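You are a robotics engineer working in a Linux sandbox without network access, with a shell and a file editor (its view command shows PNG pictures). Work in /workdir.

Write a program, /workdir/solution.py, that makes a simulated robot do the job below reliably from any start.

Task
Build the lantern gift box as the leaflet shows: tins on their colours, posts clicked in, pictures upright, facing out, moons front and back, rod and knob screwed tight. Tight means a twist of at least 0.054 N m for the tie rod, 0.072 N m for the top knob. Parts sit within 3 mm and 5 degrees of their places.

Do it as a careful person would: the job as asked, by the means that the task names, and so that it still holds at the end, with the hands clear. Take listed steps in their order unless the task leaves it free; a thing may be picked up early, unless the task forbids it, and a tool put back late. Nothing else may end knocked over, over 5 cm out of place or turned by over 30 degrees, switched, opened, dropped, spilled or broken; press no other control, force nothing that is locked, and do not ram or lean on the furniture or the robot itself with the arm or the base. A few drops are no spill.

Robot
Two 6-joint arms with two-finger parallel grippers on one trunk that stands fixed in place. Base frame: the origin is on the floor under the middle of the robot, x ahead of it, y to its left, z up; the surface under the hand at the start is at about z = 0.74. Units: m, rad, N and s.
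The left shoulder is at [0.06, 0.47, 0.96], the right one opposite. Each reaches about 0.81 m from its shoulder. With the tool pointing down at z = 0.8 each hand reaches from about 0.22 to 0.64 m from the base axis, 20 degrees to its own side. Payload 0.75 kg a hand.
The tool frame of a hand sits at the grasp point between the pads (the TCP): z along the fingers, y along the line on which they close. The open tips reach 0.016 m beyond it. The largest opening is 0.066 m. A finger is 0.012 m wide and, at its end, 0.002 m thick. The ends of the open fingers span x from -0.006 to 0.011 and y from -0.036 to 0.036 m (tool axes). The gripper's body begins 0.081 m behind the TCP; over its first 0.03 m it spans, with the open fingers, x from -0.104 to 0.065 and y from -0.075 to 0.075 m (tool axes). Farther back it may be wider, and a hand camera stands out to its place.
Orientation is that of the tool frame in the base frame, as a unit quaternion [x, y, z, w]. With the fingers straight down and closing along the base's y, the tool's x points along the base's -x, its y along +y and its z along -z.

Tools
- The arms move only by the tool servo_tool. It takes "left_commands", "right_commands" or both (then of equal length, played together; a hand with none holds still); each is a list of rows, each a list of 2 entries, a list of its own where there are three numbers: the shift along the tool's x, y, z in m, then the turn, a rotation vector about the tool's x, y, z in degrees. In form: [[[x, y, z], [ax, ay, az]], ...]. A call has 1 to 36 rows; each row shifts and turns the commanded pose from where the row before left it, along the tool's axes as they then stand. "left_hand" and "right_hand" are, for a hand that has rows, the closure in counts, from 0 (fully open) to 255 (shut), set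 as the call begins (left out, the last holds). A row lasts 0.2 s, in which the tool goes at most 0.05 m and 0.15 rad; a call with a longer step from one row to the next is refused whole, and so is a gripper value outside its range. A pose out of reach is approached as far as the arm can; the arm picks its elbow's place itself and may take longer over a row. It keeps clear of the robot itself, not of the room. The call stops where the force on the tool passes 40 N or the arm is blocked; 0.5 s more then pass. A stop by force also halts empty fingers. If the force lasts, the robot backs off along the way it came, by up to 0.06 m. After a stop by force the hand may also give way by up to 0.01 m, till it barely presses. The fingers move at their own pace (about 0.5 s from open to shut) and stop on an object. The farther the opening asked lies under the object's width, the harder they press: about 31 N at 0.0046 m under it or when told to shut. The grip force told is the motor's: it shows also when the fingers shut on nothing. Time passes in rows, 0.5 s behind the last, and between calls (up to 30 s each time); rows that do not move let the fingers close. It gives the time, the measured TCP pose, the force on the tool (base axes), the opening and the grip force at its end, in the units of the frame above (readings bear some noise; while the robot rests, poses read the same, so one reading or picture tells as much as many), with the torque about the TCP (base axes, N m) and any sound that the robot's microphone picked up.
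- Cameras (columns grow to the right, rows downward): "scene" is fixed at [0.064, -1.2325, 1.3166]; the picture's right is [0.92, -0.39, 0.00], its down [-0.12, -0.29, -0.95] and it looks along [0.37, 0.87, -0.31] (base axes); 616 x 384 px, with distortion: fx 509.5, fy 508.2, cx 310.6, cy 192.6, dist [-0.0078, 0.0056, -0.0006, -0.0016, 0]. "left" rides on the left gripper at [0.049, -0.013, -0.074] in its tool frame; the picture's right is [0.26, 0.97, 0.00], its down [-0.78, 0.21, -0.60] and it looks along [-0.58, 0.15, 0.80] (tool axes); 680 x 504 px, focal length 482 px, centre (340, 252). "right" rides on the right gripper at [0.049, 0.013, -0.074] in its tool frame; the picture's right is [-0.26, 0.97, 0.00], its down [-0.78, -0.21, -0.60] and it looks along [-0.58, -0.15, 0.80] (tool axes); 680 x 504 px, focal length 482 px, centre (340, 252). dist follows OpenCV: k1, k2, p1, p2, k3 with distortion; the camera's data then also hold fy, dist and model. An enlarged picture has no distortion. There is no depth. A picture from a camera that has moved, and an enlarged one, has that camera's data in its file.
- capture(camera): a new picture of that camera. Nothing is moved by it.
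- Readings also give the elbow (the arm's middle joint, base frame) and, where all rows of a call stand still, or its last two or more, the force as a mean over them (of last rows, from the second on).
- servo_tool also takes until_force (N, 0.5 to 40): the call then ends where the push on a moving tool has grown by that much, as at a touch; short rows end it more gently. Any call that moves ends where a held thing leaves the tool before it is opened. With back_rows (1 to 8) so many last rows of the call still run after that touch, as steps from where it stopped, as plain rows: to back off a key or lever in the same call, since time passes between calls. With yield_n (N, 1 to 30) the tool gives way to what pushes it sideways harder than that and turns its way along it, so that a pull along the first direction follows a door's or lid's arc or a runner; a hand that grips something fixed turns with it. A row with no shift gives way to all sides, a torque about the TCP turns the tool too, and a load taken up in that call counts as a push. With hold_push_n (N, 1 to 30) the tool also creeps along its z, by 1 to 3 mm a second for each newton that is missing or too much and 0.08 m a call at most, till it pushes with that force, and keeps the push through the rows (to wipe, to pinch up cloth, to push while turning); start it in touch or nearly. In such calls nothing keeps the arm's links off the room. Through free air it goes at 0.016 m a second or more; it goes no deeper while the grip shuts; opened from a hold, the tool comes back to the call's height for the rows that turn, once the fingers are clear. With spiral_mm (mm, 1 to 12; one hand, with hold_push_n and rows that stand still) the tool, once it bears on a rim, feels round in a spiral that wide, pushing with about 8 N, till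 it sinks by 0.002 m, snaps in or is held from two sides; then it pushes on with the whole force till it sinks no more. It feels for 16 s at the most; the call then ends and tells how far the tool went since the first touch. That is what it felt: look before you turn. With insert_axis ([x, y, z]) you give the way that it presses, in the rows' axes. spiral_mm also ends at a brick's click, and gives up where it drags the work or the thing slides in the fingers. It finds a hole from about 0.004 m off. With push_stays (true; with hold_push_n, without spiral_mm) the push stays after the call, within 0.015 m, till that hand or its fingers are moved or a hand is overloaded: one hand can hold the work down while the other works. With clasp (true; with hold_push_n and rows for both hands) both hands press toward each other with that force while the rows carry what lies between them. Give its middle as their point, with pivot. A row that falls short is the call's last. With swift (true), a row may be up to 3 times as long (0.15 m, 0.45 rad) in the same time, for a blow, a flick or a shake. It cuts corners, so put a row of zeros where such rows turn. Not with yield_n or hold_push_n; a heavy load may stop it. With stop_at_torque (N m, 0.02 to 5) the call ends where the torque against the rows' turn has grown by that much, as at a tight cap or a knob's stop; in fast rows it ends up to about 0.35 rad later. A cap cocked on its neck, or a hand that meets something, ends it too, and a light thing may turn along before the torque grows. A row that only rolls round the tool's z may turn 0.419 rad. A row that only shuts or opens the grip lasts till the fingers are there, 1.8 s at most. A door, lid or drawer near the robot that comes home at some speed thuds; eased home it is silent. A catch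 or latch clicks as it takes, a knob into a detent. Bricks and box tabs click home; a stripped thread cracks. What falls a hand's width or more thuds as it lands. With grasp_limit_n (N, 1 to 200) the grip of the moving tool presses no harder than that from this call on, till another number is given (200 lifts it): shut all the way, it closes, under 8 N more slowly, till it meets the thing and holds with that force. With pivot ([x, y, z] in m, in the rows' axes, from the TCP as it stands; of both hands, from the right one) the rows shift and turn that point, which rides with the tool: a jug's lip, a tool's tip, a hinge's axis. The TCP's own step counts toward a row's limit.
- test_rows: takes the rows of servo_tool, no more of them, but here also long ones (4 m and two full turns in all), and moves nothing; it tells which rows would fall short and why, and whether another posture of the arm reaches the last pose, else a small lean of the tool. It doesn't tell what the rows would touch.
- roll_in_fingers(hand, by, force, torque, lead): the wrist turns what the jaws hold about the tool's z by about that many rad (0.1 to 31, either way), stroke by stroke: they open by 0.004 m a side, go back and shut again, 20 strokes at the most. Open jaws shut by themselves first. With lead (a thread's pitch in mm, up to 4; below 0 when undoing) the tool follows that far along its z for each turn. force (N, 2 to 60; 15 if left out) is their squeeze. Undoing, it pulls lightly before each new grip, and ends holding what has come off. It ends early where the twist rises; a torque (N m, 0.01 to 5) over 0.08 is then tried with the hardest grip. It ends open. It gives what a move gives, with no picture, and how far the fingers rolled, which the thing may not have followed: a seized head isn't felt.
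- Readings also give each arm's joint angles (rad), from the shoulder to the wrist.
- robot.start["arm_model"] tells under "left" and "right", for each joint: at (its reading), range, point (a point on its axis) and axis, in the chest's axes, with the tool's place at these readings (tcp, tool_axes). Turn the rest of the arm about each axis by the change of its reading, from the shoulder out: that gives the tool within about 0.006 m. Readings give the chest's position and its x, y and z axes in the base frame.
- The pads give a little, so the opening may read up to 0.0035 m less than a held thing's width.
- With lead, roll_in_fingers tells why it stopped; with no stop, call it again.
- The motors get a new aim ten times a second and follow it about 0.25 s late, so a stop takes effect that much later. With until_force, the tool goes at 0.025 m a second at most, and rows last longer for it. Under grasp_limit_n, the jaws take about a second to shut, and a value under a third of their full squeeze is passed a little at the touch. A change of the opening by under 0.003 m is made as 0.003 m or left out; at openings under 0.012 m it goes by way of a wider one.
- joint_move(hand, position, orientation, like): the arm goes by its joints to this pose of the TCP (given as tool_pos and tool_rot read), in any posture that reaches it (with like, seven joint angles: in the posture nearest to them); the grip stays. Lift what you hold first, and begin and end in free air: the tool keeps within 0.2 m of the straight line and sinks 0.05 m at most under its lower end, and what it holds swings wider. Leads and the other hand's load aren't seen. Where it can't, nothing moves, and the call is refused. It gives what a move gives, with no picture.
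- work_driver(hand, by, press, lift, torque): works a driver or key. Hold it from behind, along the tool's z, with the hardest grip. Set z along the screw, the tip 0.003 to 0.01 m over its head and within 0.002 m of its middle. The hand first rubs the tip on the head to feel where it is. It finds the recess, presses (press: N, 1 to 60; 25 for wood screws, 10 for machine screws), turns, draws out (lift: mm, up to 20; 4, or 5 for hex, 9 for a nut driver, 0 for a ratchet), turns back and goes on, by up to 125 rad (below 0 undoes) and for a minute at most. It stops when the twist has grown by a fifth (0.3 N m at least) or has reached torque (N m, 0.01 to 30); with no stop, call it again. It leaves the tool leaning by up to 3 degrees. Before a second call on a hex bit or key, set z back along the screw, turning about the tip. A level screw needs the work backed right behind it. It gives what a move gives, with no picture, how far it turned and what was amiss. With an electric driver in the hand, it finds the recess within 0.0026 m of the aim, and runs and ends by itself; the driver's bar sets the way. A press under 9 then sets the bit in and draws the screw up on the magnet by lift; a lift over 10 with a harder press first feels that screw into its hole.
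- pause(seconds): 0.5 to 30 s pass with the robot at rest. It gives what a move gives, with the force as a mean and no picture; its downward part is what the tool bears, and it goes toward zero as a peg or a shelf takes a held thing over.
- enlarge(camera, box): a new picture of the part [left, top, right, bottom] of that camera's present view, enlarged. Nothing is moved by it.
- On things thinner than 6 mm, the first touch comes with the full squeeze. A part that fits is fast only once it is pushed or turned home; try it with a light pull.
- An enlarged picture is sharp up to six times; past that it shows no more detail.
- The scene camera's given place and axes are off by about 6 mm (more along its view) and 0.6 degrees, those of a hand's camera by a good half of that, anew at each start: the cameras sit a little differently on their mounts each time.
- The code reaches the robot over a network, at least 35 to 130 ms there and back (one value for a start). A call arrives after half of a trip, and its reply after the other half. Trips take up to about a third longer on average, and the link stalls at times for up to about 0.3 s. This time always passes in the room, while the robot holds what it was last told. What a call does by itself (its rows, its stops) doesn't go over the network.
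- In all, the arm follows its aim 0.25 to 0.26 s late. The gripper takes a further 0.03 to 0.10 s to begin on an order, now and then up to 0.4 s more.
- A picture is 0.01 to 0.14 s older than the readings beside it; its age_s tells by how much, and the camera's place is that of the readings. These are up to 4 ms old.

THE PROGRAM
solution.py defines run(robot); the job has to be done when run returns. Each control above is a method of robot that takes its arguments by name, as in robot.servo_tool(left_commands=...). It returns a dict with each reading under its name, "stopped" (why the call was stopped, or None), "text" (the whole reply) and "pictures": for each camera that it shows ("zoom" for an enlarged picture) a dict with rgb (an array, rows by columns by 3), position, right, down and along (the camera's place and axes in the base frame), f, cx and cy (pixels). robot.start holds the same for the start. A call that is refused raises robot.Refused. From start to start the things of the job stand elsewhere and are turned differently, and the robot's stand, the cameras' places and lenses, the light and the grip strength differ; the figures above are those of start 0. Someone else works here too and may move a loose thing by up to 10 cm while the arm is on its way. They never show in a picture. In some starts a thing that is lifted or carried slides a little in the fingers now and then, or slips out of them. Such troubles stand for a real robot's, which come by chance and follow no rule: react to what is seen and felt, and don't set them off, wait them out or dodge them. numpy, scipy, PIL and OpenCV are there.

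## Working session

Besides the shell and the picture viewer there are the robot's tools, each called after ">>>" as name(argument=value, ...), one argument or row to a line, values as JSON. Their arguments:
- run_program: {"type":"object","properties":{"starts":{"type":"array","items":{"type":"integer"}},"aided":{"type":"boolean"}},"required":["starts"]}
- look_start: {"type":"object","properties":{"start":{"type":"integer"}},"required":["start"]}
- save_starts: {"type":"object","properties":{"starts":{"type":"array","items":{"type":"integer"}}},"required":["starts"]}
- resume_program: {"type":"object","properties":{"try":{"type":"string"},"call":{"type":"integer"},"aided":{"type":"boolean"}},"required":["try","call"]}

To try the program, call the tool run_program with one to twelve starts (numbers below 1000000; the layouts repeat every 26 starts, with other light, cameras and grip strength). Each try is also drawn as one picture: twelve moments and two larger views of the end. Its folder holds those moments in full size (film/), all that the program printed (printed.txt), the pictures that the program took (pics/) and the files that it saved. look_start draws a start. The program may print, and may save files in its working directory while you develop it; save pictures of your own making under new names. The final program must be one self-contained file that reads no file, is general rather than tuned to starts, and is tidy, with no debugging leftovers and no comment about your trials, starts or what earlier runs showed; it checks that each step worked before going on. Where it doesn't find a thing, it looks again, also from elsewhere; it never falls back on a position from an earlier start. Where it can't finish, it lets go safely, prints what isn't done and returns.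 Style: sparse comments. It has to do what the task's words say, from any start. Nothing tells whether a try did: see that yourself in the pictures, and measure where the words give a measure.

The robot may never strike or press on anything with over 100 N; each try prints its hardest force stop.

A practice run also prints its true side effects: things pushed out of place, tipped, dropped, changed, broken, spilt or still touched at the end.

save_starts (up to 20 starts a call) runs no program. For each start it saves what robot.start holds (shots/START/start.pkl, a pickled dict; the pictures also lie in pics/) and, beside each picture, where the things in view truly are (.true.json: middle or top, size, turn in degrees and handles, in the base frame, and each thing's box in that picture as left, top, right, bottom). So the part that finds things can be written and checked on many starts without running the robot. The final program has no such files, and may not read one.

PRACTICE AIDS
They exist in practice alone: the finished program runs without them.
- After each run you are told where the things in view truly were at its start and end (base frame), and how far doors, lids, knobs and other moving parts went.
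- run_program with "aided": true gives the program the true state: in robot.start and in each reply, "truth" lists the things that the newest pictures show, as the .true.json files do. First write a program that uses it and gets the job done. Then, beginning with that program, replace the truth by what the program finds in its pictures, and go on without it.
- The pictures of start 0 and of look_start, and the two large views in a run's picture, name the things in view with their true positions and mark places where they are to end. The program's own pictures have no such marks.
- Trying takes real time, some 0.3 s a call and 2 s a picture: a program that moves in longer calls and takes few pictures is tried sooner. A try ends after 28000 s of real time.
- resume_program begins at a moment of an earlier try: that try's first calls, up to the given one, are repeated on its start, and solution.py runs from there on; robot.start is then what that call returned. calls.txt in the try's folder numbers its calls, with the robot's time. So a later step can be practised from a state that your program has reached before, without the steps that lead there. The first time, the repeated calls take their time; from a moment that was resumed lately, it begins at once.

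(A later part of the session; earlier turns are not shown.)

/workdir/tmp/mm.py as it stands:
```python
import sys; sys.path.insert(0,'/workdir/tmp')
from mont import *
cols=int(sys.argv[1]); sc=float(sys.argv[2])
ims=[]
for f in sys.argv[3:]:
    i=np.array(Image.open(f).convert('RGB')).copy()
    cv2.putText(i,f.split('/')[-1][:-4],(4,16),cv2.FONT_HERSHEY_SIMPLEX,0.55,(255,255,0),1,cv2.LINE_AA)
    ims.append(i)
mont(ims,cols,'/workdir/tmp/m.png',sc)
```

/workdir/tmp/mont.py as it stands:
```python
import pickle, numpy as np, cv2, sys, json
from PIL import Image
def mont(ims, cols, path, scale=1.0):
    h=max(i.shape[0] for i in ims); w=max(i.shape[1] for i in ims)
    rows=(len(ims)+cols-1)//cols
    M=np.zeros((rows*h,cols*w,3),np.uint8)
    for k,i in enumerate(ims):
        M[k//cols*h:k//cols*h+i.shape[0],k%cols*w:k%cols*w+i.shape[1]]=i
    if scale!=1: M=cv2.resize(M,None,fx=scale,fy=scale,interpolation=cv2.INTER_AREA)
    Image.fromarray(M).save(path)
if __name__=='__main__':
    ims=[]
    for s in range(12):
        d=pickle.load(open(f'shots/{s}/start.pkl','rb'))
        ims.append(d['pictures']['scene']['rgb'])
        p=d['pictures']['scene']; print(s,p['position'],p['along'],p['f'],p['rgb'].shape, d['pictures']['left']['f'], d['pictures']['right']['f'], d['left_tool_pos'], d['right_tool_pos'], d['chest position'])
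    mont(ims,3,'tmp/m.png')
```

>>> run_program(
  starts=[29,57,62,70,71,72,73,74,75,76,77,78],
)

```text
start 29: the program ran to its end; ended at 1603 s after 877 calls; force stops 0; side effects: none; picture: runs/050_start29/film.png
truly, at the start (base frame, m): lantern base middle [0.481, -0.016, 0.76], turned 88.0 degrees; tea tin middle [0.452, 0.211, 0.799], turned -90.0 degrees; tea tin middle [0.453, 0.347, 0.799], turned -90.0 degrees; tea tin middle [0.452, 0.143, 0.799], turned -90.0 degrees; tea tin middle [0.452, 0.279, 0.799], turned -90.0 degrees; moon panel middle [0.608, 0.312, 0.815], turned -90.0 degrees; blossom panel middle [0.607, 0.176, 0.815], turned -90.0 degrees; moon panel middle [0.67, 0.312, 0.815], turned -90.0 degrees; blossom panel middle [0.67, 0.176, 0.815], turned -90.0 degrees; large roof middle [0.63, -0.24, 0.775], turned -89.0 degrees; small roof middle [0.459, -0.203, 0.766], turned -89.0 degrees; corner post middle [0.528, 0.296, 0.825], turned -90.0 degrees; corner post middle [0.527, 0.244, 0.825], turned -90.0 degrees; corner post middle [0.527, 0.192, 0.825], turned -90.0 degrees; corner post middle [0.527, 0.14, 0.825], turned -90.0 degrees; tie rod middle [0.528, 0.348, 0.852], turned -90.0 degrees
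truly, at the end (base frame, m): lantern base middle [0.288, 0.003, 0.76], turned 90.0 degrees; blossom panel middle [0.289, -0.064, 0.836], turned 0.0 degrees; blossom panel middle [0.288, 0.069, 0.836], turned 180.0 degrees; large roof middle [0.288, 0.002, 0.92], turned 0.0 degrees; small roof middle [0.288, 0.003, 0.958], turned 0.0 degrees; corner post middle [0.222, -0.063, 0.83], turned 90.0 degrees; corner post middle [0.354, -0.064, 0.83], turned 90.0 degrees; corner post middle [0.355, 0.068, 0.83], turned -90.0 degrees; top knob middle [0.288, 0.003, 0.994], turned 117.0 degrees; lantern parts stand middle [0.558, 0.246, 0.753], turned -89.0 degrees

start 57: the program ran to its end; ended at 1811 s after 987 calls; force stops 0; side effects: none; picture: runs/050_start57/film.png
truly, at the start (base frame, m): lantern base middle [0.53, 0.003, 0.76], turned -87.0 degrees; tea tin middle [0.443, 0.215, 0.799], turned -89.0 degrees; tea tin middle [0.441, 0.351, 0.799], turned -89.0 degrees; tea tin middle [0.444, 0.147, 0.799], turned -89.0 degrees; tea tin middle [0.442, 0.283, 0.799], turned -89.0 degrees; moon panel middle [0.597, 0.319, 0.815], turned -89.0 degrees; blossom panel middle [0.599, 0.183, 0.815], turned -89.0 degrees; moon panel middle [0.659, 0.32, 0.815], turned -89.0 degrees; blossom panel middle [0.661, 0.184, 0.815], turned -89.0 degrees; large roof middle [0.629, -0.247, 0.775], turned -89.0 degrees; small roof middle [0.446, -0.189, 0.766], turned 146.0 degrees; corner post middle [0.517, 0.302, 0.825], turned -89.0 degrees; corner post middle [0.518, 0.25, 0.825], turned -89.0 degrees; corner post middle [0.518, 0.198, 0.825], turned -89.0 degrees; corner post middle [0.519, 0.146, 0.825], turned -89.0 degrees; tie rod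 middle [0.516, 0.354, 0.852], turned -89.0 degrees
truly, at the end (base frame, m): lantern base middle [0.274, 0.003, 0.76], turned -90.0 degrees; blossom panel middle [0.275, -0.063, 0.836], turned 0.0 degrees; moon panel middle [0.209, 0.003, 0.836], turned -90.0 degrees; blossom panel middle [0.274, 0.069, 0.836], turned -180.0 degrees; large roof middle [0.274, 0.003, 0.92], turned 1.0 degrees; small roof middle [0.274, 0.003, 0.958], turned -179.0 degrees; corner post middle [0.209, -0.063, 0.83], turned 90.0 degrees; corner post middle [0.341, -0.063, 0.83], turned -89.0 degrees; corner post middle [0.208, 0.069, 0.83], turned -89.0 degrees; corner post middle [0.34, 0.069, 0.83], turned -89.0 degrees; top knob middle [0.274, 0.003, 0.994], turned 76.0 degrees; lantern parts stand middle [0.54, 0.246, 0.753], turned -82.0 degrees

start 62: the program ran to its end; ended at 1862 s after 1012 calls; force stops 0; side effects: none; picture: runs/050_start62/film.png
truly, at the start (base frame, m): lantern base middle [0.533, 0.0, 0.76], turned 88.0 degrees; tea tin middle [0.455, 0.226, 0.799], turned -90.0 degrees; tea tin middle [0.455, 0.362, 0.799], turned -90.0 degrees; tea tin middle [0.455, 0.158, 0.799], turned -90.0 degrees; tea tin middle [0.455, 0.294, 0.799], turned -90.0 degrees; moon panel middle [0.61, 0.328, 0.815], turned -90.0 degrees; blossom panel middle [0.61, 0.192, 0.815], turned -90.0 degrees; moon panel middle [0.673, 0.328, 0.815], turned -90.0 degrees; blossom panel middle [0.673, 0.192, 0.815], turned -90.0 degrees; large roof middle [0.64, -0.245, 0.775], turned -90.0 degrees; small roof middle [0.428, -0.168, 0.766], turned 96.0 degrees; corner post middle [0.53, 0.312, 0.825], turned -90.0 degrees; corner post middle [0.53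, 0.26, 0.825], turned -90.0 degrees; corner post middle [0.53, 0.208, 0.825], turned -90.0 degrees; corner post middle [0.53, 0.156, 0.825], turned -90.0 degrees; tie rod middle [0.53, 0.364, 0.852], turned -90.0 degrees
truly, at the end (base frame, m): lantern base middle [0.276, -0.001, 0.76], turned 90.0 degrees; blossom panel middle [0.276, -0.066, 0.836], turned -1.0 degrees; blossom panel middle [0.277, 0.066, 0.836], turned 180.0 degrees; large roof middle [0.275, -0.001, 0.92], turned 0.0 degrees; small roof middle [0.276, -0.001, 0.958], turned 180.0 degrees; corner post middle [0.209, -0.066, 0.83], turned 90.0 degrees; corner post middle [0.341, -0.067, 0.83], turned 91.0 degrees; corner post middle [0.342, 0.065, 0.83], turned -90.0 degrees; top knob middle [0.276, 0.0, 0.994], turned -9.0 degrees; lantern parts stand middle [0.556, 0.261, 0.753], turned -89.0 degrees

start 70: the program ran to its end; ended at 1093 s after 610 calls; force stops 0; side effects: none; picture: runs/050_start70/film.png
truly, at the start (base frame, m): lantern base middle [0.523, 0.002, 0.76], turned -176.0 degrees; tea tin middle [0.459, 0.224, 0.799], turned -89.0 degrees; tea tin middle [0.455, 0.36, 0.799], turned -89.0 degrees; tea tin middle [0.461, 0.156, 0.799], turned -89.0 degrees; tea tin middle [0.457, 0.292, 0.799], turned -89.0 degrees; moon panel middle [0.611, 0.33, 0.815], turned -89.0 degrees; blossom panel middle [0.615, 0.194, 0.815], turned -89.0 degrees; moon panel middle [0.674, 0.331, 0.815], turned -89.0 degrees; blossom panel middle [0.677, 0.195, 0.815], turned -89.0 degrees; large roof middle [0.64, -0.245, 0.775], turned -90.0 degrees; small roof middle [0.437, -0.19, 0.766], turned -120.0 degrees; corner post middle [0.532, 0.312, 0.825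], turned -89.0 degrees; corner post middle [0.533, 0.26, 0.825], turned -89.0 degrees; corner post middle [0.534, 0.208, 0.825], turned -89.0 degrees; corner post middle [0.536, 0.156, 0.825], turned -89.0 degrees; tie rod middle [0.53, 0.364, 0.852], turned -89.0 degrees
truly, at the end (base frame, m): lantern base middle [0.271, 0.002, 0.76], turned 179.0 degrees; tea tin middle [0.301, 0.03, 0.8], turned -90.0 degrees; tea tin middle [0.242, 0.031, 0.8], turned -92.0 degrees; tea tin middle [0.241, -0.027, 0.8], turned -47.0 degrees; tea tin middle [0.3, -0.028, 0.8], turned -136.0 degrees; moon panel middle [0.269, -0.063, 0.836], turned -1.0 degrees; blossom panel middle [0.246, 0.282, 0.741], turned 2.0 degrees; moon panel middle [0.674, 0.331, 0.815], turned -89.0 degrees; blossom panel middle [0.678, 0.195, 0.815], turned -89.0 degrees; large roof middle [0.64, -0.245, 0.775], turned -90.0 degrees; small roof middle [0.437, -0.19, 0.766], turned -120.0 degrees; corner post middle [0.204, -0.063, 0.83], turned 89.0 degrees; corner post middle [0.336, -0.065, 0.83], turned 89.0 degrees; corner post middle [0.206, 0.069, 0.83], turned -92.0 degrees; corner post middle [0.338, 0.067, 0.83], turned -91.0 degrees; tie rod middle [0.271, 0.002, 0.879], turned -76.0 degrees
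Stopped because the panel isn't where it was. Not done: panel 2, panel 3, panel 4, the large roof, the small roof, the top knob, putting the rack back.

start 71: the program ran to its end; ended at 1419 s after 762 calls; force stops 0; side effects: lb knob is still touched; picture: runs/050_start71/film.png
truly, at the start (base frame, m): lantern base middle [0.53, -0.021, 0.76], turned -73.0 degrees; tea tin middle [0.451, 0.223, 0.799], turned -93.0 degrees; tea tin middle [0.459, 0.359, 0.799], turned -93.0 degrees; tea tin middle [0.447, 0.156, 0.799], turned -93.0 degrees; tea tin middle [0.455, 0.291, 0.799], turned -93.0 degrees; moon panel middle [0.612, 0.316, 0.815], turned -93.0 degrees; blossom panel middle [0.604, 0.18, 0.815], turned -93.0 degrees; moon panel middle [0.675, 0.312, 0.815], turned -93.0 degrees; blossom panel middle [0.666, 0.176, 0.815], turned -93.0 degrees; large roof middle [0.64, -0.245, 0.775], turned -90.0 degrees; small roof middle [0.47, -0.203, 0.766], turned -90.0 degrees; corner post middle [0.531, 0.305, 0.825], turned -93.0 degrees; corner post middle [0.528, 0.253, 0.825], turned -93.0 degrees; corner post middle [0.525, 0.201, 0.825], turned -93.0 degrees; corner post middle [0.522, 0.149, 0.825], turned -93.0 degrees; tie rod middle [0.534, 0.357, 0.852], turned -93.0 degrees
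truly, at the end (base frame, m): lantern base middle [0.279, 0.002, 0.76], turned -91.0 degrees; blossom panel middle [0.279, -0.064, 0.836], turned -1.0 degrees; moon panel middle [0.214, 0.004, 0.836], turned -92.0 degrees; blossom panel middle [0.282, 0.069, 0.836], turned 179.0 degrees; large roof middle [0.28, 0.002, 0.92], turned -1.0 degrees; small roof middle [0.279, 0.003, 0.959], turned -1.0 degrees; corner post middle [0.212, -0.062, 0.83], turned 89.0 degrees; corner post middle [0.344, -0.065, 0.83], turned 88.0 degrees; corner post middle [0.215, 0.07, 0.83], turned -91.0 degrees; corner post middle [0.347, 0.067, 0.83], turned -91.0 degrees; tie rod middle [0.279, 0.002, 0.879], turned -77.0 degrees; top knob middle [0.319, -0.35, 0.777], turned 51.0 degrees; roof board middle [0.575, -0.245, 0.747], turned -90.0 degrees
ValueError: matmul: Input operand 1 does not have enough dimensions (has 0, gufunc core with signature (n?,k),(k,m?)->(n?,m?) requires 1)

start 72: the program ran to its end; ended at 1812 s after 955 calls; force stops 0; side effects: none; picture: runs/050_start72/film.png
truly, at the start (base frame, m): lantern base middle [0.492, -0.057, 0.76], turned -67.0 degrees; tea tin middle [0.455, 0.176, 0.799], turned -90.0 degrees; tea tin middle [0.455, 0.312, 0.799], turned -90.0 degrees; tea tin middle [0.455, 0.108, 0.799], turned -90.0 degrees; tea tin middle [0.455, 0.244, 0.799], turned -90.0 degrees; moon panel middle [0.61, 0.278, 0.815], turned -90.0 degrees; blossom panel middle [0.61, 0.142, 0.815], turned -90.0 degrees; moon panel middle [0.673, 0.278, 0.815], turned -90.0 degrees; blossom panel middle [0.673, 0.142, 0.815], turned -90.0 degrees; large roof middle [0.64, -0.295, 0.775], turned -90.0 degrees; small roof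 middle [0.47, -0.253, 0.766], turned -90.0 degrees; corner post middle [0.53, 0.262, 0.825], turned -90.0 degrees; corner post middle [0.53, 0.21, 0.825], turned -90.0 degrees; corner post middle [0.53, 0.158, 0.825], turned -90.0 degrees; corner post middle [0.53, 0.106, 0.825], turned -90.0 degrees; tie rod middle [0.53, 0.314, 0.852], turned -90.0 degrees
truly, at the end (base frame, m): lantern base middle [0.281, 0.006, 0.76], turned -89.0 degrees; blossom panel middle [0.283, -0.059, 0.836], turned 1.0 degrees; blossom panel middle [0.281, 0.072, 0.836], turned -179.0 degrees; large roof middle [0.282, 0.006, 0.92], turned 1.0 degrees; small roof middle [0.282, 0.006, 0.958], turned 1.0 degrees; corner post middle [0.216, -0.061, 0.83], turned 91.0 degrees; corner post middle [0.348, -0.059, 0.83], turned -89.0 degrees; corner post middle [0.214, 0.071, 0.83], turned -89.0 degrees; corner post middle [0.346, 0.073, 0.83], turned -89.0 degrees; top knob middle [0.281, 0.006, 0.994], turned -15.0 degrees; orange t-shirt middle [0.471, 0.668, 0.776], its own corners (two of the hem, then the upper outer ends) [[0.475, 0.589, 0.745], [0.467, 0.661, 0.745], [0.569, 0.717, 0.745], [0.394, 0.613, 0.745]], the middle of its top edge [0.493, 0.752, 0.749], 20% lying open; roof board middle [0.575, -0.295, 0.747], turned -90.0 degrees

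start 73: the program ran to its end; ended at 1159 s after 632 calls; force stops 0; side effects: none; picture: runs/050_start73/film.png
truly, at the start (base frame, m): lantern base middle [0.534, -0.019, 0.76], turned 15.0 degrees; tea tin middle [0.443, 0.227, 0.799], turned -93.0 degrees; tea tin middle [0.45, 0.363, 0.799], turned -93.0 degrees; tea tin middle [0.439, 0.159, 0.799], turned -93.0 degrees; tea tin middle [0.446, 0.295, 0.799], turned -93.0 degrees; moon panel middle [0.603, 0.32, 0.815], turned -93.0 degrees; blossom panel middle [0.595, 0.185, 0.815], turned -93.0 degrees; moon panel middle [0.666, 0.317, 0.815], turned -93.0 degrees; blossom panel middle [0.658, 0.181, 0.815], turned -93.0 degrees; large roof middle [0.64, -0.245, 0.775], turned -90.0 degrees; small roof middle [0.428, -0.222, 0.766], turned -124.0 degrees; corner post middle [0.522, 0.309, 0.825], turned -93.0 degrees; corner post middle [0.519, 0.257, 0.825], turned -93.0 degrees; corner post middle [0.516, 0.205, 0.825], turned -93.0 degrees; corner post middle [0.514, 0.153, 0.825], turned -93.0 degrees; tie rod middle [0.525, 0.361, 0.852], turned -93.0 degrees
truly, at the end (base frame, m): lantern base middle [0.281, 0.007, 0.76], turned 0.0 degrees; tea tin middle [0.252, -0.023, 0.8], turned -90.0 degrees; tea tin middle [0.309, -0.023, 0.8], turned -91.0 degrees; tea tin middle [0.31, 0.036, 0.8], turned 134.0 degrees; tea tin middle [0.253, 0.036, 0.8], turned -135.0 degrees; moon panel middle [0.28, -0.059, 0.836], turned 0.0 degrees; blossom panel middle [0.347, 0.007, 0.836], turned 89.0 degrees; moon panel middle [0.666, 0.317, 0.815], turned -93.0 degrees; blossom panel middle [0.658, 0.181, 0.815], turned -93.0 degrees; large roof middle [0.64, -0.245, 0.775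], turned -90.0 degrees; small roof middle [0.428, -0.222, 0.766], turned -124.0 degrees; corner post middle [0.214, -0.059, 0.83], turned 89.0 degrees; corner post middle [0.346, -0.06, 0.83], turned -90.0 degrees; corner post middle [0.216, 0.073, 0.83], turned -90.0 degrees; corner post middle [0.348, 0.072, 0.83], turned -90.0 degrees; tie rod middle [0.281, 0.007, 0.879], turned -76.0 degrees
Stopped because the panel isn't in its place. Not done: panel 2, panel 3, panel 4, the large roof, the small roof, the top knob, putting the rack back.

start 74: the program ran to its end; ended at 709 s after 387 calls; force stops 0; side effects: none; picture: runs/050_start74/film.png
truly, at the start (base frame, m): lantern base middle [0.572, -0.053, 0.76], turned -93.0 degrees; tea tin middle [0.472, 0.164, 0.799], turned -90.0 degrees; tea tin middle [0.473, 0.3, 0.799], turned -90.0 degrees; tea tin middle [0.471, 0.096, 0.799], turned -90.0 degrees; tea tin middle [0.472, 0.232, 0.799], turned -90.0 degrees; moon panel middle [0.628, 0.265, 0.815], turned -90.0 degrees; blossom panel middle [0.627, 0.129, 0.815], turned -90.0 degrees; moon panel middle [0.69, 0.265, 0.815], turned -90.0 degrees; blossom panel middle [0.69, 0.129, 0.815], turned -90.0 degrees; large roof middle [0.622, -0.364, 0.775], turned -12.0 degrees; small roof middle [0.431, -0.3, 0.766], turned -97.0 degrees; corner post middle [0.548, 0.25, 0.825], turned -90.0 degrees; corner post middle [0.547, 0.198, 0.825], turned -90.0 degrees; corner post middle [0.547, 0.146, 0.825], turned -90.0 degrees; corner post middle [0.546, 0.094, 0.825], turned -90.0 degrees; tie rod middle [0.548, 0.302, 0.852], turned -90.0 degrees
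truly, at the end (base frame, m): lantern base middle [0.282, 0.009, 0.76], turned -91.0 degrees; tea tin middle [0.253, 0.038, 0.8], turned -91.0 degrees; tea tin middle [0.253, -0.02, 0.8], turned -93.0 degrees; tea tin middle [0.31, -0.02, 0.8], turned -135.0 degrees; tea tin middle [0.311, 0.037, 0.8], turned -90.0 degrees; moon panel middle [0.628, 0.265, 0.815], turned -90.0 degrees; blossom panel middle [0.627, 0.129, 0.815], turned -90.0 degrees; moon panel middle [0.691, 0.265, 0.815], turned -90.0 degrees; blossom panel middle [0.69, 0.129, 0.815], turned -90.0 degrees; large roof middle [0.622, -0.364, 0.775], turned -12.0 degrees; small roof middle [0.431, -0.3, 0.766], turned -97.0 degrees; corner post middle [0.215, -0.057, 0.83], turned 90.0 degrees; corner post middle [0.347, -0.058, 0.83], turned -90.0 degrees; corner post middle [0.216, 0.075, 0.83], turned -90.0 degrees; corner post middle [0.348, 0.074, 0.83], turned 179.0 degrees; tie rod middle [0.303, 0.477, 0.746], turned 121.0 degrees
Stopped because no free way for the left arm. Not done: the tie rod, panel 1, panel 2, panel 3, panel 4, the large roof, the small roof, the top knob, putting the rack back.

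start 75: the program ran to its end; ended at 1818 s after 997 calls; force stops 0; side effects: none; picture: runs/050_start75/film.png
truly, at the start (base frame, m): lantern base middle [0.627, -0.129, 0.76], turned 173.0 degrees; tea tin middle [0.455, 0.126, 0.799], turned -90.0 degrees; tea tin middle [0.455, 0.262, 0.799], turned -90.0 degrees; tea tin middle [0.455, 0.058, 0.799], turned -90.0 degrees; tea tin middle [0.455, 0.194, 0.799], turned -90.0 degrees; moon panel middle [0.61, 0.228, 0.815], turned -90.0 degrees; blossom panel middle [0.61, 0.092, 0.815], turned -90.0 degrees; moon panel middle [0.673, 0.228, 0.815], turned -90.0 degrees; blossom panel middle [0.673, 0.092, 0.815], turned -90.0 degrees; large roof middle [0.64, -0.345, 0.775], turned -90.0 degrees; small roof middle [0.47, -0.303, 0.766], turned -90.0 degrees; corner post middle [0.53, 0.212, 0.825], turned -90.0 degrees; corner post middle [0.53, 0.16, 0.825], turned -90.0 degrees; corner post middle [0.53, 0.108, 0.825], turned -90.0 degrees; corner post middle [0.53, 0.056, 0.825], turned -90.0 degrees; tie rod middle [0.53, 0.264, 0.852], turned -90.0 degrees
truly, at the end (base frame, m): lantern base middle [0.278, 0.007, 0.76], turned 179.0 degrees; moon panel middle [0.278, -0.058, 0.836], turned -1.0 degrees; moon panel middle [0.28, 0.074, 0.836], turned 179.0 degrees; large roof middle [0.279, 0.008, 0.92], turned -1.0 degrees; small roof middle [0.279, 0.008, 0.958], turned -1.0 degrees; corner post middle [0.211, -0.057, 0.83], turned 89.0 degrees; corner post middle [0.343, -0.06, 0.83], turned -91.0 degrees; corner post middle [0.346, 0.072, 0.83], turned 177.0 degrees; top knob middle [0.278, 0.007, 0.994], turned 164.0 degrees; orange t-shirt middle [0.471,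 0.618, 0.776], its own corners (two of the hem, then the upper outer ends) [[0.475, 0.539, 0.745], [0.467, 0.611, 0.745], [0.569, 0.667, 0.745], [0.394, 0.563, 0.745]], the middle of its top edge [0.493, 0.702, 0.749], 20% lying open; garment tub middle [0.48, 0.615, 0.782], turned 0.0 degrees; roof board middle [0.575, -0.345, 0.747], turned -90.0 degrees

start 76: the program ran to its end; ended at 1771 s after 922 calls; force stops 0; side effects: none; picture: runs/050_start76/film.png
truly, at the start (base frame, m): lantern base middle [0.518, -0.015, 0.76], turned -179.0 degrees; tea tin middle [0.457, 0.209, 0.799], turned -84.0 degrees; tea tin middle [0.443, 0.345, 0.799], turned -84.0 degrees; tea tin middle [0.464, 0.142, 0.799], turned -84.0 degrees; tea tin middle [0.45, 0.277, 0.799], turned -84.0 degrees; moon panel middle [0.601, 0.327, 0.815], turned -84.0 degrees; blossom panel middle [0.615, 0.191, 0.815], turned -84.0 degrees; moon panel middle [0.663, 0.333, 0.815], turned -84.0 degrees; blossom panel middle [0.677, 0.198, 0.815], turned -84.0 degrees; large roof middle [0.627, -0.274, 0.775], turned -95.0 degrees; small roof middle [0.438, -0.197, 0.766], turned -141.0 degrees; corner post middle [0.523, 0.303, 0.825], turned -84.0 degrees; corner post middle [0.528, 0.251, 0.825], turned -84.0 degrees; corner post middle [0.534, 0.199, 0.825], turned -84.0 degrees; corner post middle [0.539, 0.147, 0.825], turned -84.0 degrees; tie rod middle [0.518, 0.354, 0.852], turned -84.0 degrees
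truly, at the end (base frame, m): lantern base middle [0.277, 0.002, 0.76], turned 178.0 degrees; moon panel middle [0.274, -0.063, 0.836], turned -2.0 degrees; large roof middle [0.277, 0.002, 0.92], turned -2.0 degrees; small roof middle [0.277, 0.002, 0.958], turned -92.0 degrees; corner post middle [0.208, -0.062, 0.83], turned 88.0 degrees; corner post middle [0.34, -0.066, 0.83], turned -92.0 degrees; corner post middle [0.213, 0.07, 0.83], turned -92.0 degrees; top knob middle [0.276, 0.002, 0.994], turned -31.0 degrees; lantern parts stand middle [0.545, 0.249, 0.753], turned -78.0 degrees; roof board middle [0.562, -0.269, 0.747], turned -95.0 degrees

start 77: the program ran to its end; ended at 1714 s after 915 calls; force stops 0; side effects: none; picture: runs/050_start77/film.png
truly, at the start (base frame, m): lantern base middle [0.621, -0.116, 0.76], turned -13.0 degrees; tea tin middle [0.456, 0.126, 0.799], turned -89.0 degrees; tea tin middle [0.454, 0.262, 0.799], turned -89.0 degrees; tea tin middle [0.456, 0.058, 0.799], turned -89.0 degrees; tea tin middle [0.455, 0.194, 0.799], turned -89.0 degrees; moon panel middle [0.61, 0.23, 0.815], turned -89.0 degrees; blossom panel middle [0.611, 0.094, 0.815], turned -89.0 degrees; moon panel middle [0.672, 0.231, 0.815], turned -89.0 degrees; blossom panel middle [0.674, 0.095, 0.815], turned -89.0 degrees; large roof middle [0.64, -0.345, 0.775], turned -90.0 degrees; small roof middle [0.43, -0.325, 0.766], turned 100.0 degrees; corner post middle [0.53, 0.213, 0.825], turned -89.0 degrees; corner post middle [0.53, 0.161, 0.825], turned -89.0 degrees; corner post middle [0.531, 0.109, 0.825], turned -89.0 degrees; corner post middle [0.531, 0.057, 0.825], turned -89.0 degrees; tie rod middle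 [0.529, 0.265, 0.852], turned -89.0 degrees
truly, at the end (base frame, m): lantern base middle [0.288, 0.004, 0.76], turned 0.0 degrees; moon panel middle [0.287, -0.062, 0.836], turned 0.0 degrees; moon panel middle [0.289, 0.07, 0.836], turned 180.0 degrees; large roof middle [0.288, 0.004, 0.92], turned 0.0 degrees; small roof middle [0.288, 0.004, 0.958], turned 180.0 degrees; corner post middle [0.221, -0.061, 0.83], turned 90.0 degrees; corner post middle [0.353, -0.062, 0.83], turned -90.0 degrees; corner post middle [0.354, 0.07, 0.83], turned 179.0 degrees; orange t-shirt middle [0.471, 0.618, 0.776], its own corners (two of the hem, then the upper outer ends) [[0.475, 0.539, 0.745], [0.467, 0.611, 0.745], [0.569, 0.667, 0.745], [0.394, 0.563, 0.745]], the middle of its top edge [0.493, 0.702, 0.749], 20% lying open; garment tub middle [0.48, 0.615, 0.782], turned 0.0 degrees; roof board middle [0.575, -0.345, 0.747], turned -90.0 degrees

start 78: the program ran to its end; ended at 1618 s after 850 calls; force stops 0; side effects: none; picture: runs/050_start78/film.png
truly, at the start (base frame, m): lantern base middle [0.548, -0.01, 0.76], turned -102.0 degrees; tea tin middle [0.447, 0.214, 0.799], turned -90.0 degrees; tea tin middle [0.447, 0.35, 0.799], turned -90.0 degrees; tea tin middle [0.447, 0.146, 0.799], turned -90.0 degrees; tea tin middle [0.447, 0.282, 0.799], turned -90.0 degrees; moon panel middle [0.602, 0.316, 0.815], turned -90.0 degrees; blossom panel middle [0.602, 0.18, 0.815], turned -90.0 degrees; moon panel middle [0.664, 0.316, 0.815], turned -90.0 degrees; blossom panel middle [0.665, 0.18, 0.815], turned -90.0 degrees; large roof middle [0.635, -0.305, 0.775], turned -91.0 degrees; small roof middle [0.428, -0.205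, 0.766], turned 127.0 degrees; corner post middle [0.522, 0.3, 0.825], turned -90.0 degrees; corner post middle [0.522, 0.248, 0.825], turned -90.0 degrees; corner post middle [0.522, 0.196, 0.825], turned -90.0 degrees; corner post middle [0.522, 0.144, 0.825], turned -90.0 degrees; tie rod middle [0.522, 0.352, 0.852], turned -90.0 degrees
truly, at the end (base frame, m): lantern base middle [0.28, 0.001, 0.76], turned -90.0 degrees; blossom panel middle [0.281, -0.065, 0.836], turned 1.0 degrees; blossom panel middle [0.279, 0.067, 0.836], turned -180.0 degrees; large roof middle [0.28, 0.0, 0.92], turned 1.0 degrees; small roof middle [0.279, 0.001, 0.958], turned -179.0 degrees; corner post middle [0.215, -0.066, 0.83], turned 90.0 degrees; corner post middle [0.347, -0.065, 0.83], turned 90.0 degrees; corner post middle [0.346, 0.067, 0.83], turned -90.0 degrees; top knob middle [0.28, 0.0, 0.994], turned 45.0 degrees; lantern parts stand middle [0.551, 0.25, 0.753], turned -89.0 degrees
```

```bash
cd /workdir; for r in runs/050_start*; do echo == $r $(grep -c . $r/log.txt) $(grep -o "SAVED step[0-9]*" $r/log.txt | tail -1); grep RETRY $r/log.txt | cut -c1-170 | head -12; done; tail -25 runs/050_start71/log.txt | cut -c1-200
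```

```text
== runs/050_start29 619 SAVED step21
== runs/050_start57 684 SAVED step21
[179] RETRY no free way for the left arm ['place_tin:1932', 'lead_in:1900', 'travel:1186']
[565] RETRY the panel doesn't show in the fingers ['place_panel:2125', 'slot_panel:2089', 'mind:1836']
[572] RETRY the panel doesn't show in the fingers ['place_panel:2125', 'slot_panel:2089', 'mind:1836']
[578] RETRY the panel doesn't show in the fingers ['place_panel:2125', 'slot_panel:2089', 'mind:1836']
[584] RETRY the panel doesn't show in the fingers ['place_panel:2125', 'slot_panel:2089', 'mind:1836']
[608] RETRY a panel sticks in its grooves ['place_panel:2125', 'slot_panel:2099']
[677] RETRY the panel doesn't show in the fingers ['place_panel:2125', 'slot_panel:2089', 'mind:1836']
== runs/050_start62 694 SAVED step21
[308] RETRY the rod has slid in the fingers ['place_rod:2053', 'mind:1838']
[499] RETRY the panel has slid in the fingers ['place_panel:2125', 'slot_panel:2089', 'mind:1838']
[579] RETRY a panel sticks in its grooves ['place_panel:2125', 'slot_panel:2099']
[605] RETRY a panel sticks in its grooves ['place_panel:2125', 'slot_panel:2099']
[625] RETRY the panel has slid in the fingers ['place_panel:2125', 'slot_panel:2089', 'mind:1838']
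[662] RETRY the panel isn't in its place ['place_panel:2125', 'slot_panel:2100', 'release:1869']
== runs/050_start70 482 SAVED step14
[483] RETRY the panel doesn't show in the fingers ['place_panel:2125', 'slot_panel:2089', 'mind:1836']
[490] RETRY the panel doesn't show in the fingers ['place_panel:2125', 'slot_panel:2089', 'mind:1836']
[496] RETRY the panel doesn't show in the fingers ['place_panel:2125', 'slot_panel:2089', 'mind:1836']
[502] RETRY the panel doesn't show in the fingers ['place_panel:2125', 'slot_panel:2089', 'mind:1836']
[508] RETRY the panel doesn't show in the fingers ['place_panel:2125', 'slot_panel:2089', 'mind:1836']
[514] RETRY the panel doesn't show in the fingers ['place_panel:2125', 'slot_panel:2089', 'mind:1836']
[553] RETRY the panel slipped from the fingers ['place_panel:2124', 'regrip:1846', 'travel:1192', 'follow:923', 'send:899', 'call:890']
[563] RETRY the panel isn't where it was ['recover:2249', 'find_part:1555', 'confirm:1522']
[570] RETRY the panel isn't where it was ['recover:2249', 'find_part:1555', 'confirm:1522']
[577] RETRY the panel isn't where it was ['recover:2249', 'find_part:1555', 'confirm:1522']
[584] RETRY the panel isn't where it was ['recover:2249', 'find_part:1555', 'confirm:1522']
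[591] RETRY the panel isn't where it was ['recover:2249', 'find_part:1555', 'confirm:1522']
== runs/050_start71 598 SAVED step19
[178] RETRY no free way for the left arm ['place_tin:1932', 'lead_in:1900', 'travel:1186']
[760] RETRY the right arm can't reach there ['place_knob:2205', 'stand_knob:2189', 'move:955', 'line:951', 'solve:861']
== runs/050_start72 664 SAVED step21
[266] RETRY the post has slid in the fingers ['place_post:1950', 'lead_in:1904', 'mind:1838']
[515] RETRY the panel doesn't show in the fingers ['place_panel:2125', 'slot_panel:2089', 'mind:1836']
[530] RETRY the panel doesn't show in the fingers ['place_panel:2125', 'slot_panel:2089', 'mind:1836']
[536] RETRY the panel doesn't show in the fingers ['place_panel:2125', 'slot_panel:2089', 'mind:1836']
[542] RETRY the panel doesn't show in the fingers ['place_panel:2125', 'slot_panel:2089', 'mind:1836']
[647] RETRY the panel doesn't show in the fingers ['place_panel:2125', 'slot_panel:2089', 'mind:1836']
[653] RETRY the panel doesn't show in the fingers ['place_panel:2125', 'slot_panel:2089', 'mind:1836']
[659] RETRY the panel doesn't show in the fingers ['place_panel:2125', 'slot_panel:2089', 'mind:1836']
[665] RETRY the panel doesn't show in the fingers ['place_panel:2125', 'slot_panel:2089', 'mind:1836']
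== runs/050_start73 465 SAVED step14
[478] RETRY the panel doesn't show in the fingers ['place_panel:2125', 'slot_panel:2089', 'mind:1836']
[494] RETRY the panel doesn't show in the fingers ['place_panel:2125', 'slot_panel:2089', 'mind:1836']
[501] RETRY the panel doesn't show in the fingers ['place_panel:2125', 'slot_panel:2089', 'mind:1836']
[507] RETRY the panel doesn't show in the fingers ['place_panel:2125', 'slot_panel:2089', 'mind:1836']
[559] RETRY the panel doesn't show in the fingers ['place_panel:2125', 'slot_panel:2089', 'mind:1836']
[566] RETRY the panel doesn't show in the fingers ['place_panel:2125', 'slot_panel:2089', 'mind:1836']
[572] RETRY the panel doesn't show in the fingers ['place_panel:2125', 'slot_panel:2089', 'mind:1836']
[578] RETRY the panel doesn't show in the fingers ['place_panel:2125', 'slot_panel:2089', 'mind:1836']
[584] RETRY the panel doesn't show in the fingers ['place_panel:2125', 'slot_panel:2089', 'mind:1836']
[590] RETRY the panel doesn't show in the fingers ['place_panel:2125', 'slot_panel:2089', 'mind:1836']
[596] RETRY the panel doesn't show in the fingers ['place_panel:2125', 'slot_panel:2089', 'mind:1836']
[624] RETRY the panel isn't in its place ['place_panel:2125', 'slot_panel:2100', 'release:1869']
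== runs/050_start74 311 SAVED step12
[178] RETRY no free way for the left arm ['place_tin:1932', 'lead_in:1900', 'travel:1186']
[356] RETRY the rod has slid in the fingers ['place_rod:2055', 'seek:1996', 'mind:1838']
[360] RETRY no free way for the left arm ['place_rod:2049', 'hold:1828', 'regrip:1846', 'travel:1186']
[362] RETRY no free way for the left arm ['place_rod:2049', 'hold:1828', 'regrip:1846', 'travel:1186']
[364] RETRY no free way for the left arm ['place_rod:2049', 'hold:1828', 'regrip:1846', 'travel:1186']
[366] RETRY no free way for the left arm ['place_rod:2049', 'hold:1828', 'regrip:1846', 'travel:1186']
[368] RETRY no free way for the left arm ['place_rod:2049', 'hold:1828', 'regrip:1846', 'travel:1186']
[370] RETRY no free way for the left arm ['place_rod:2049', 'hold:1828', 'regrip:1846', 'travel:1186']
[372] RETRY no free way for the left arm ['place_rod:2049', 'hold:1828', 'regrip:1846', 'travel:1186']
== runs/050_start75 709 SAVED step21
[552] RETRY the panel doesn't show in the fingers ['place_panel:2125', 'slot_panel:2089', 'mind:1836']
[605] RETRY the panel doesn't show in the fingers ['place_panel:2125', 'slot_panel:2089', 'mind:1836']
[623] RETRY the panel doesn't show in the fingers ['place_panel:2125', 'slot_panel:2089', 'mind:1836']
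[649] RETRY the panel isn't in its place ['place_panel:2125', 'slot_panel:2100', 'release:1869']
== runs/050_start76 633 SAVED step21
[596] RETRY the panel doesn't show in the fingers ['place_panel:2125', 'slot_panel:2089', 'mind:1836']
== runs/050_start77 643 SAVED step21
[616] RETRY the panel doesn't show in the fingers ['place_panel:2125', 'slot_panel:2089', 'mind:1836']
[622] RETRY the panel doesn't show in the fingers ['place_panel:2125', 'slot_panel:2089', 'mind:1836']
[628] RETRY the panel doesn't show in the fingers ['place_panel:2125', 'slot_panel:2089', 'mind:1836']
== runs/050_start78 600 SAVED step21
[145] RETRY no free way for the left arm ['place_tin:1932', 'lead_in:1900', 'travel:1186']
[760] RETRY the right arm can't reach there ['place_knob:2205', 'stand_knob:2189', 'move:955', 'line:951', 'solve:861']
[762] CRASH Traceback (most recent call last):
  File "solution.py", line 2339, in run
    try: f(robot)
         ~^^^^^^^
  File "solution.py", line 2304, in run
    Lantern(robot).build()
    ~~~~~~~~~~~~~~~~~~~~^^
  File "solution.py", line 2290, in build
    trouble = self.persist(steps[self.done][1])
  File "solution.py", line 2262, in persist
    step()
    ~~~~^^
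  File "solution.py", line 2214, in place_knob
    self.hold(arm, knob, options, 0.056, (0.04, 0.025))
    ~~~~~~~~~^^^^^^^^^^^^^^^^^^^^^^^^^^^^^^^^^^^^^^^^^^
  File "solution.py", line 1827, in hold
    elif self.has_slid(part):
         ~~~~~~~~~~~~~^^^^^^
  File "solution.py", line 1831, in has_slid
    change = untwist(part.T @ part.grip)
                     ~~~~~~~^~~~~~~~~~~
ValueError: matmul: Input operand 1 does not have enough dimensions (has 0, gufunc core with signature (n?,k),(k,m?)->(n?,m?) requires 1)

[762] END real 1040 [583.  91.] cpu 152
```

```bash
cd /workdir && for s in 70:483 73:478 72:515 77:616 57:565 75:552; do r=${s%:*}; c=${s#*:}; grep "^\[$c\].*watch" runs/050_start$r/log.txt | cut -c1-220; done; python tmp/mm.py 4 0.6 runs/050_start70/s0483* runs/050_start73/s0478* runs/050_start72/s0515* runs/050_start77/s0616* runs/050_start57/s0565* runs/050_start75/s0552*
```

```text
[483]    watch panel [(511, 0.86), (142, 0.93), (414, 0.71), (77, 0.74)] [4.9, 4.6, 2.9, 5.4, 3.7, 2.2] [-0.88  0.1   3.85  0.12 -0.3   0.16] [-1.98 -0.96 -0.32 -0.06 -0.13 -0.24]
[478]    watch panel [(604, 0.9), (206, 0.93), (616, 0.89), (49, 0.79)] [6.1, 5.6, 6.1, 6.0, 2.4, 2.7] [ 0.1  -0.09  1.36  0.23  0.04 -0.12] [-1.46 -0.75 -0.14  0.02  0.02  0.03]
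[515]    watch panel [(657, 0.96), (184, 0.95), (559, 0.89), (96, 0.83)] [4.6, 4.0, 3.4, 4.3, 2.6, 3.4] [ 2.31  0.78  1.32  0.44 -1.31  0.47] [ 0.15  0.06  1.67 -0.19  0.02  0.04]
[616]    watch panel [(754, 0.99), (190, 0.84), (340, 0.7), (167, 0.8)] [6.9, 6.6, 3.2, 6.6, 3.2, 2.2] [ 0.26 -0.17  1.52 -0.14  0.07  0.09] [ 0.44 -1.28 -0.37 -0.18 -0.13 -0.1 ]
[565]    watch panel [(520, 0.82), (114, 0.63), (429, 0.73), (95, 0.75)] [2.6, 4.3, 2.4, 4.4, 1.9, 2.2] [ 0.16 -0.03 -5.23  0.    1.17  0.09] [-0.54 -2.32 -0.15 -0.05  0.07 -0.1 ]
[552]    watch panel [(589, 0.92), (185, 0.9), (466, 0.79), (107, 0.78)] [6.2, 5.9, 3.3, 5.9, 2.6, 3.0] [ 0.85 -0.13  1.15  0.21  0.03  0.07] [-0.12  0.92  0.04  0.05 -0.02 -0.33]
```

View /workdir/tmp/m.png

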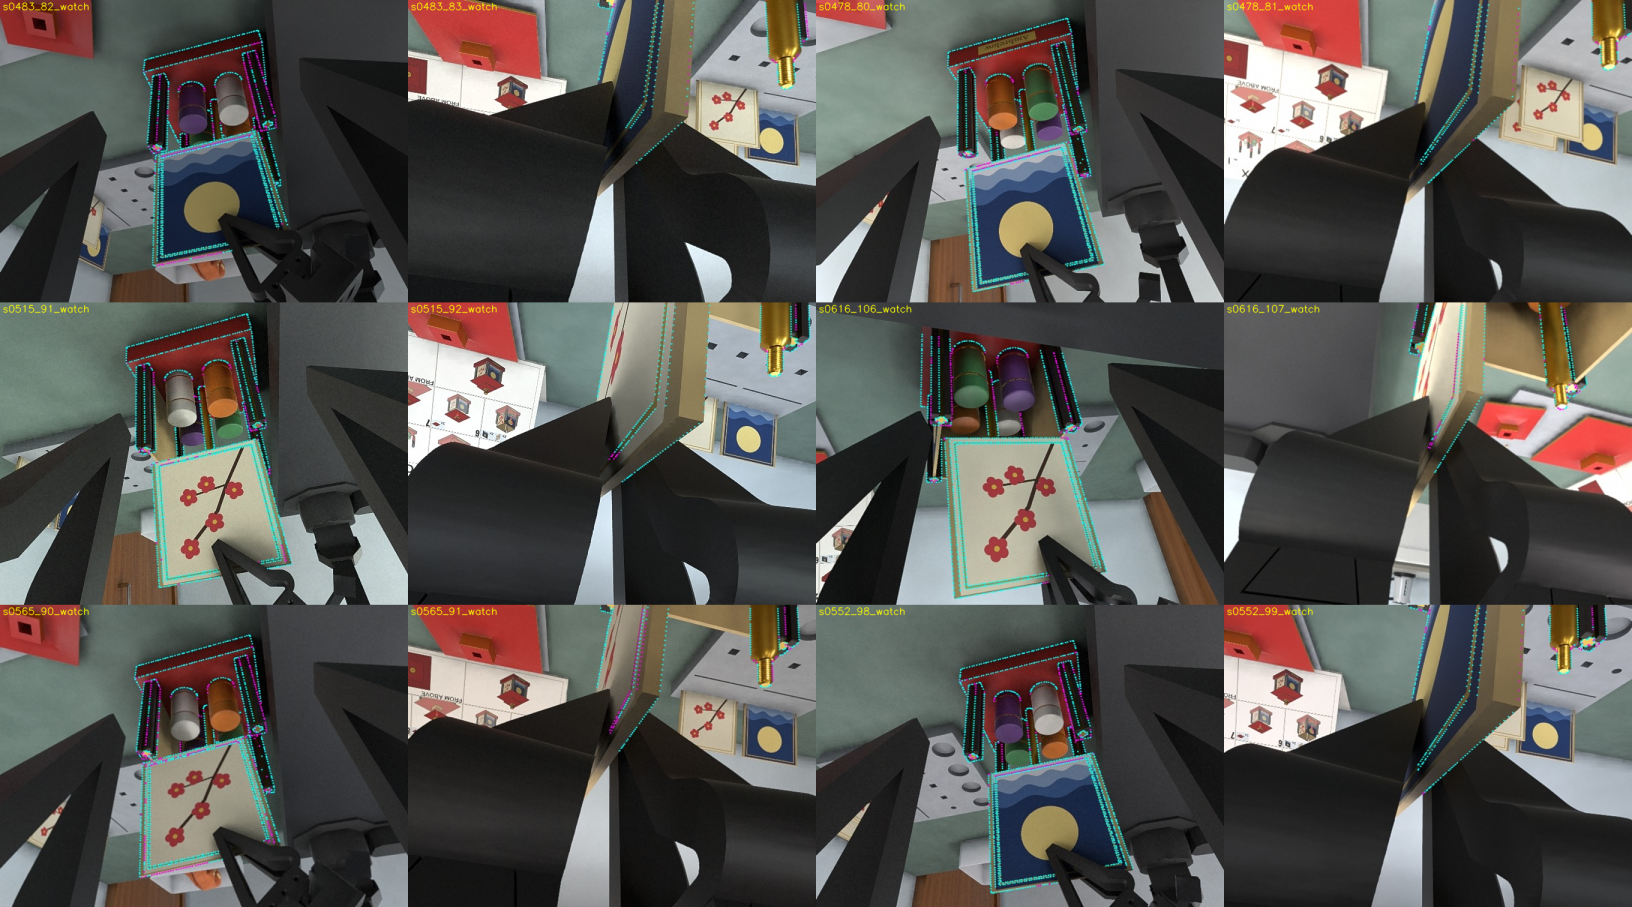

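```bash
cd /workdir && cat > tmp/sh.sh <<'EOF'
#!/bin/bash
# usage: sh.sh RUN FROM TO [exclude]
awk -v a=$2 -v b=$3 '{ if (match($0,/^\[[0-9]+\]/)) { n=substr($0,2,RLENGTH-2)+0 } if (n>=a && n<=b) print }' /workdir/runs/$1/log.txt | grep -vE "viewpoint|^ \[|SAVED|candidate${4:+|$4}" | sed -E 's/  +/ /g; s/\[ /[/g; s/([0-9]\.[0-9]{2})[0-9]+/\1/g' | cut -c1-${W:-190}
EOF
chmod +x tmp/sh.sh; tmp/sh.sh 050_start70 538 563; echo; tmp/sh.sh 050_start73 600 632
```

```text
[538] watch panel [(317, 0.71), (31, 1.0), (438, 0.78), (174, 0.78)] [4.2, 3.9, 2.3, 3.9, 2.2, 2.3] [0.01 -0.08 -0.33 -0.19 -0.01 0.03] [0.63 0.74 -0.06 -0.12 -0.19 -0. ]
[538] seen [0.46 -0.19 -126.81 -0.03 0.15 0.12]
[542] seated panel (368, 0.73) [1.14 0.36 -0.58 -0.05 0.35 -0.09] [0.23 -1.12 0.58 -0.04 -0.04 0.19]
[542] STEP 14 panel 2
[542] choose panel (0, 7.0, 10) pick z [0.01 -0.71 -0.71] at [0. 40. 112.]
[545] rack 31 1.0 [-0. -0.27 0.01 -0. 0. 0.35]
[545] confirm panel (120, 1.0) [1.32 -4.71 0.1 -0.25 -0.06 0.55]
[548] settle 3 [0.22 -2.52 2.98] [-0.03 0. -0.25]
[550] settle 1 [-0.57 -0.48 -0.26] [-0.03 0.15 -0.28]
[551] gripped 2.0 [-0.62 0.76 0.47 -0.32 -0.07 0.13]
[552] side [0.35 0. 0.77] [0. 0. 112.] [-0. 0.57 -0.82]
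[552] spot [0.29 0.22 0.74] 90.0
[553] left servo_tool STOP stopped in row 34 (left hand): the held thing left the tool; the commanded pose is now the measured one heard: thud
[553] RETRY the panel slipped from the fingers ['place_panel:2124', 'regrip:1846', 'travel:1192', 'follow:923', 'send:899', 'call:890']
[561] sight left rack 375 1.0 [-1.38 1.04 0.17 -0.21 -0.07 0.65]
[563] rack 57 1.0 [0.88 0.11 0.03 0. -0. 0.07]
[563] confirm panel (70, 0.12) [0.3 -0.06 -0.1 -0.01 0.77 0. ]
[563] RETRY the panel isn't where it was ['recover:2249', 'find_part:1555', 'confirm:1522']

[602] watch panel [(568, 0.85), (98, 0.53), (489, 0.75), (133, 0.57)] [5.7, 5.4, 5.4, 5.4, 3.0, 2.4] [0.4 -0.06 -0.07 -0.06 -0.08 0.07] [-0.18 -0.4 -0.21 0.09 -0.03 -0.06]
[606] settle 3 [0.13 -1.85 2.27] [-0.23 -0.07 -0.05]
[607] push [-2. 0. -2. 0. 3. 0.] [0. 0. -2.] -> [-4.11 0.9 -7.33 0.29 3.57 -0.22] [0.8 -0.9 4.2]
[608] push [0.5 0. -7. 0. 3. 0. ] [1.2 0. -1.5] -> [-0.34 0.68 -10.86 0.05 3.12 0.09] [1.4 1.4 2.4]
[609] push [0.5 0. -9. 0. 0.5 0. ] [1. 0. -2.] -> [-0.24 1.04 -15.01 -0.08 1.03 0.2 ] [4.5 -8.8 0.4]
[611] watch panel [(448, 0.75), (84, 0.6), (457, 0.79), (172, 0.61)] [3.9, 3.6, 3.6, 3.6, 2.5, 1.4] [-0.06 -0.03 -0.3 0.28 0.41 0.12] [0.44 0.04 -0.12 0.14 -0.12 -0.03]
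[611] seen [-0.94 0.18 -15.56 -0.46 1.38 0.17]
[612] push [0. 0. -18. 0. 0. 0.] [0. 0. -1.5] -> [-2.1 0.44 -21.85 0.11 0.47 0.39] [5. -8.7 -0.1]
[613] slide [-2.07 0.73 -35.81 0.17 0.19 0.12] [-1.1 -2.4 2.8]
[614] slide [-2.12 0.23 -57.63 -0.14 0.36 0.09] [-0.3 -1. 2.5]
[615] slide [-2.03 0.2 -76.74 -0.05 0.24 0.29] [0.5 -0.3 2.1]
[616] slide [-0.52 -0.17 -95.6 0.15 0.13 -0.24] [0.8 -0.6 2.9]
[617] slide [-1.43 0.51 -112.21 0.12 0.04 0.22] [-0.4 0.3 2.1]
[618] slide [-2.19 -0.39 -127.37 0.03 0.04 0.24] [0.4 -0.5 3. ]
[620] watch panel [(90, 0.36), (96, 0.55), (443, 0.79), (128, 0.68)] [1.2, 1.4, 0.6, 1.4, 1.3, 0.5] [0.78 -0.03 0.01 -0.25 0. -0.28] [0.3 0.53 -0.54 0.06 -0.11 -0.06]
[620] seen [-2.34 -0.04 -127.34 0.41 0.11 0.22]
[624] seated panel (100, 0.33) [0.3 -0.02 0.26 -0.05 0.14 -0.18] [0.3 -0.87 0.02 -0.06 0.02 -0.03]
[624] RETRY the panel isn't in its place ['place_panel:2125', 'slot_panel:2100', 'release:1869']
[632] END real 842 [480. 75.] cpu 115
```

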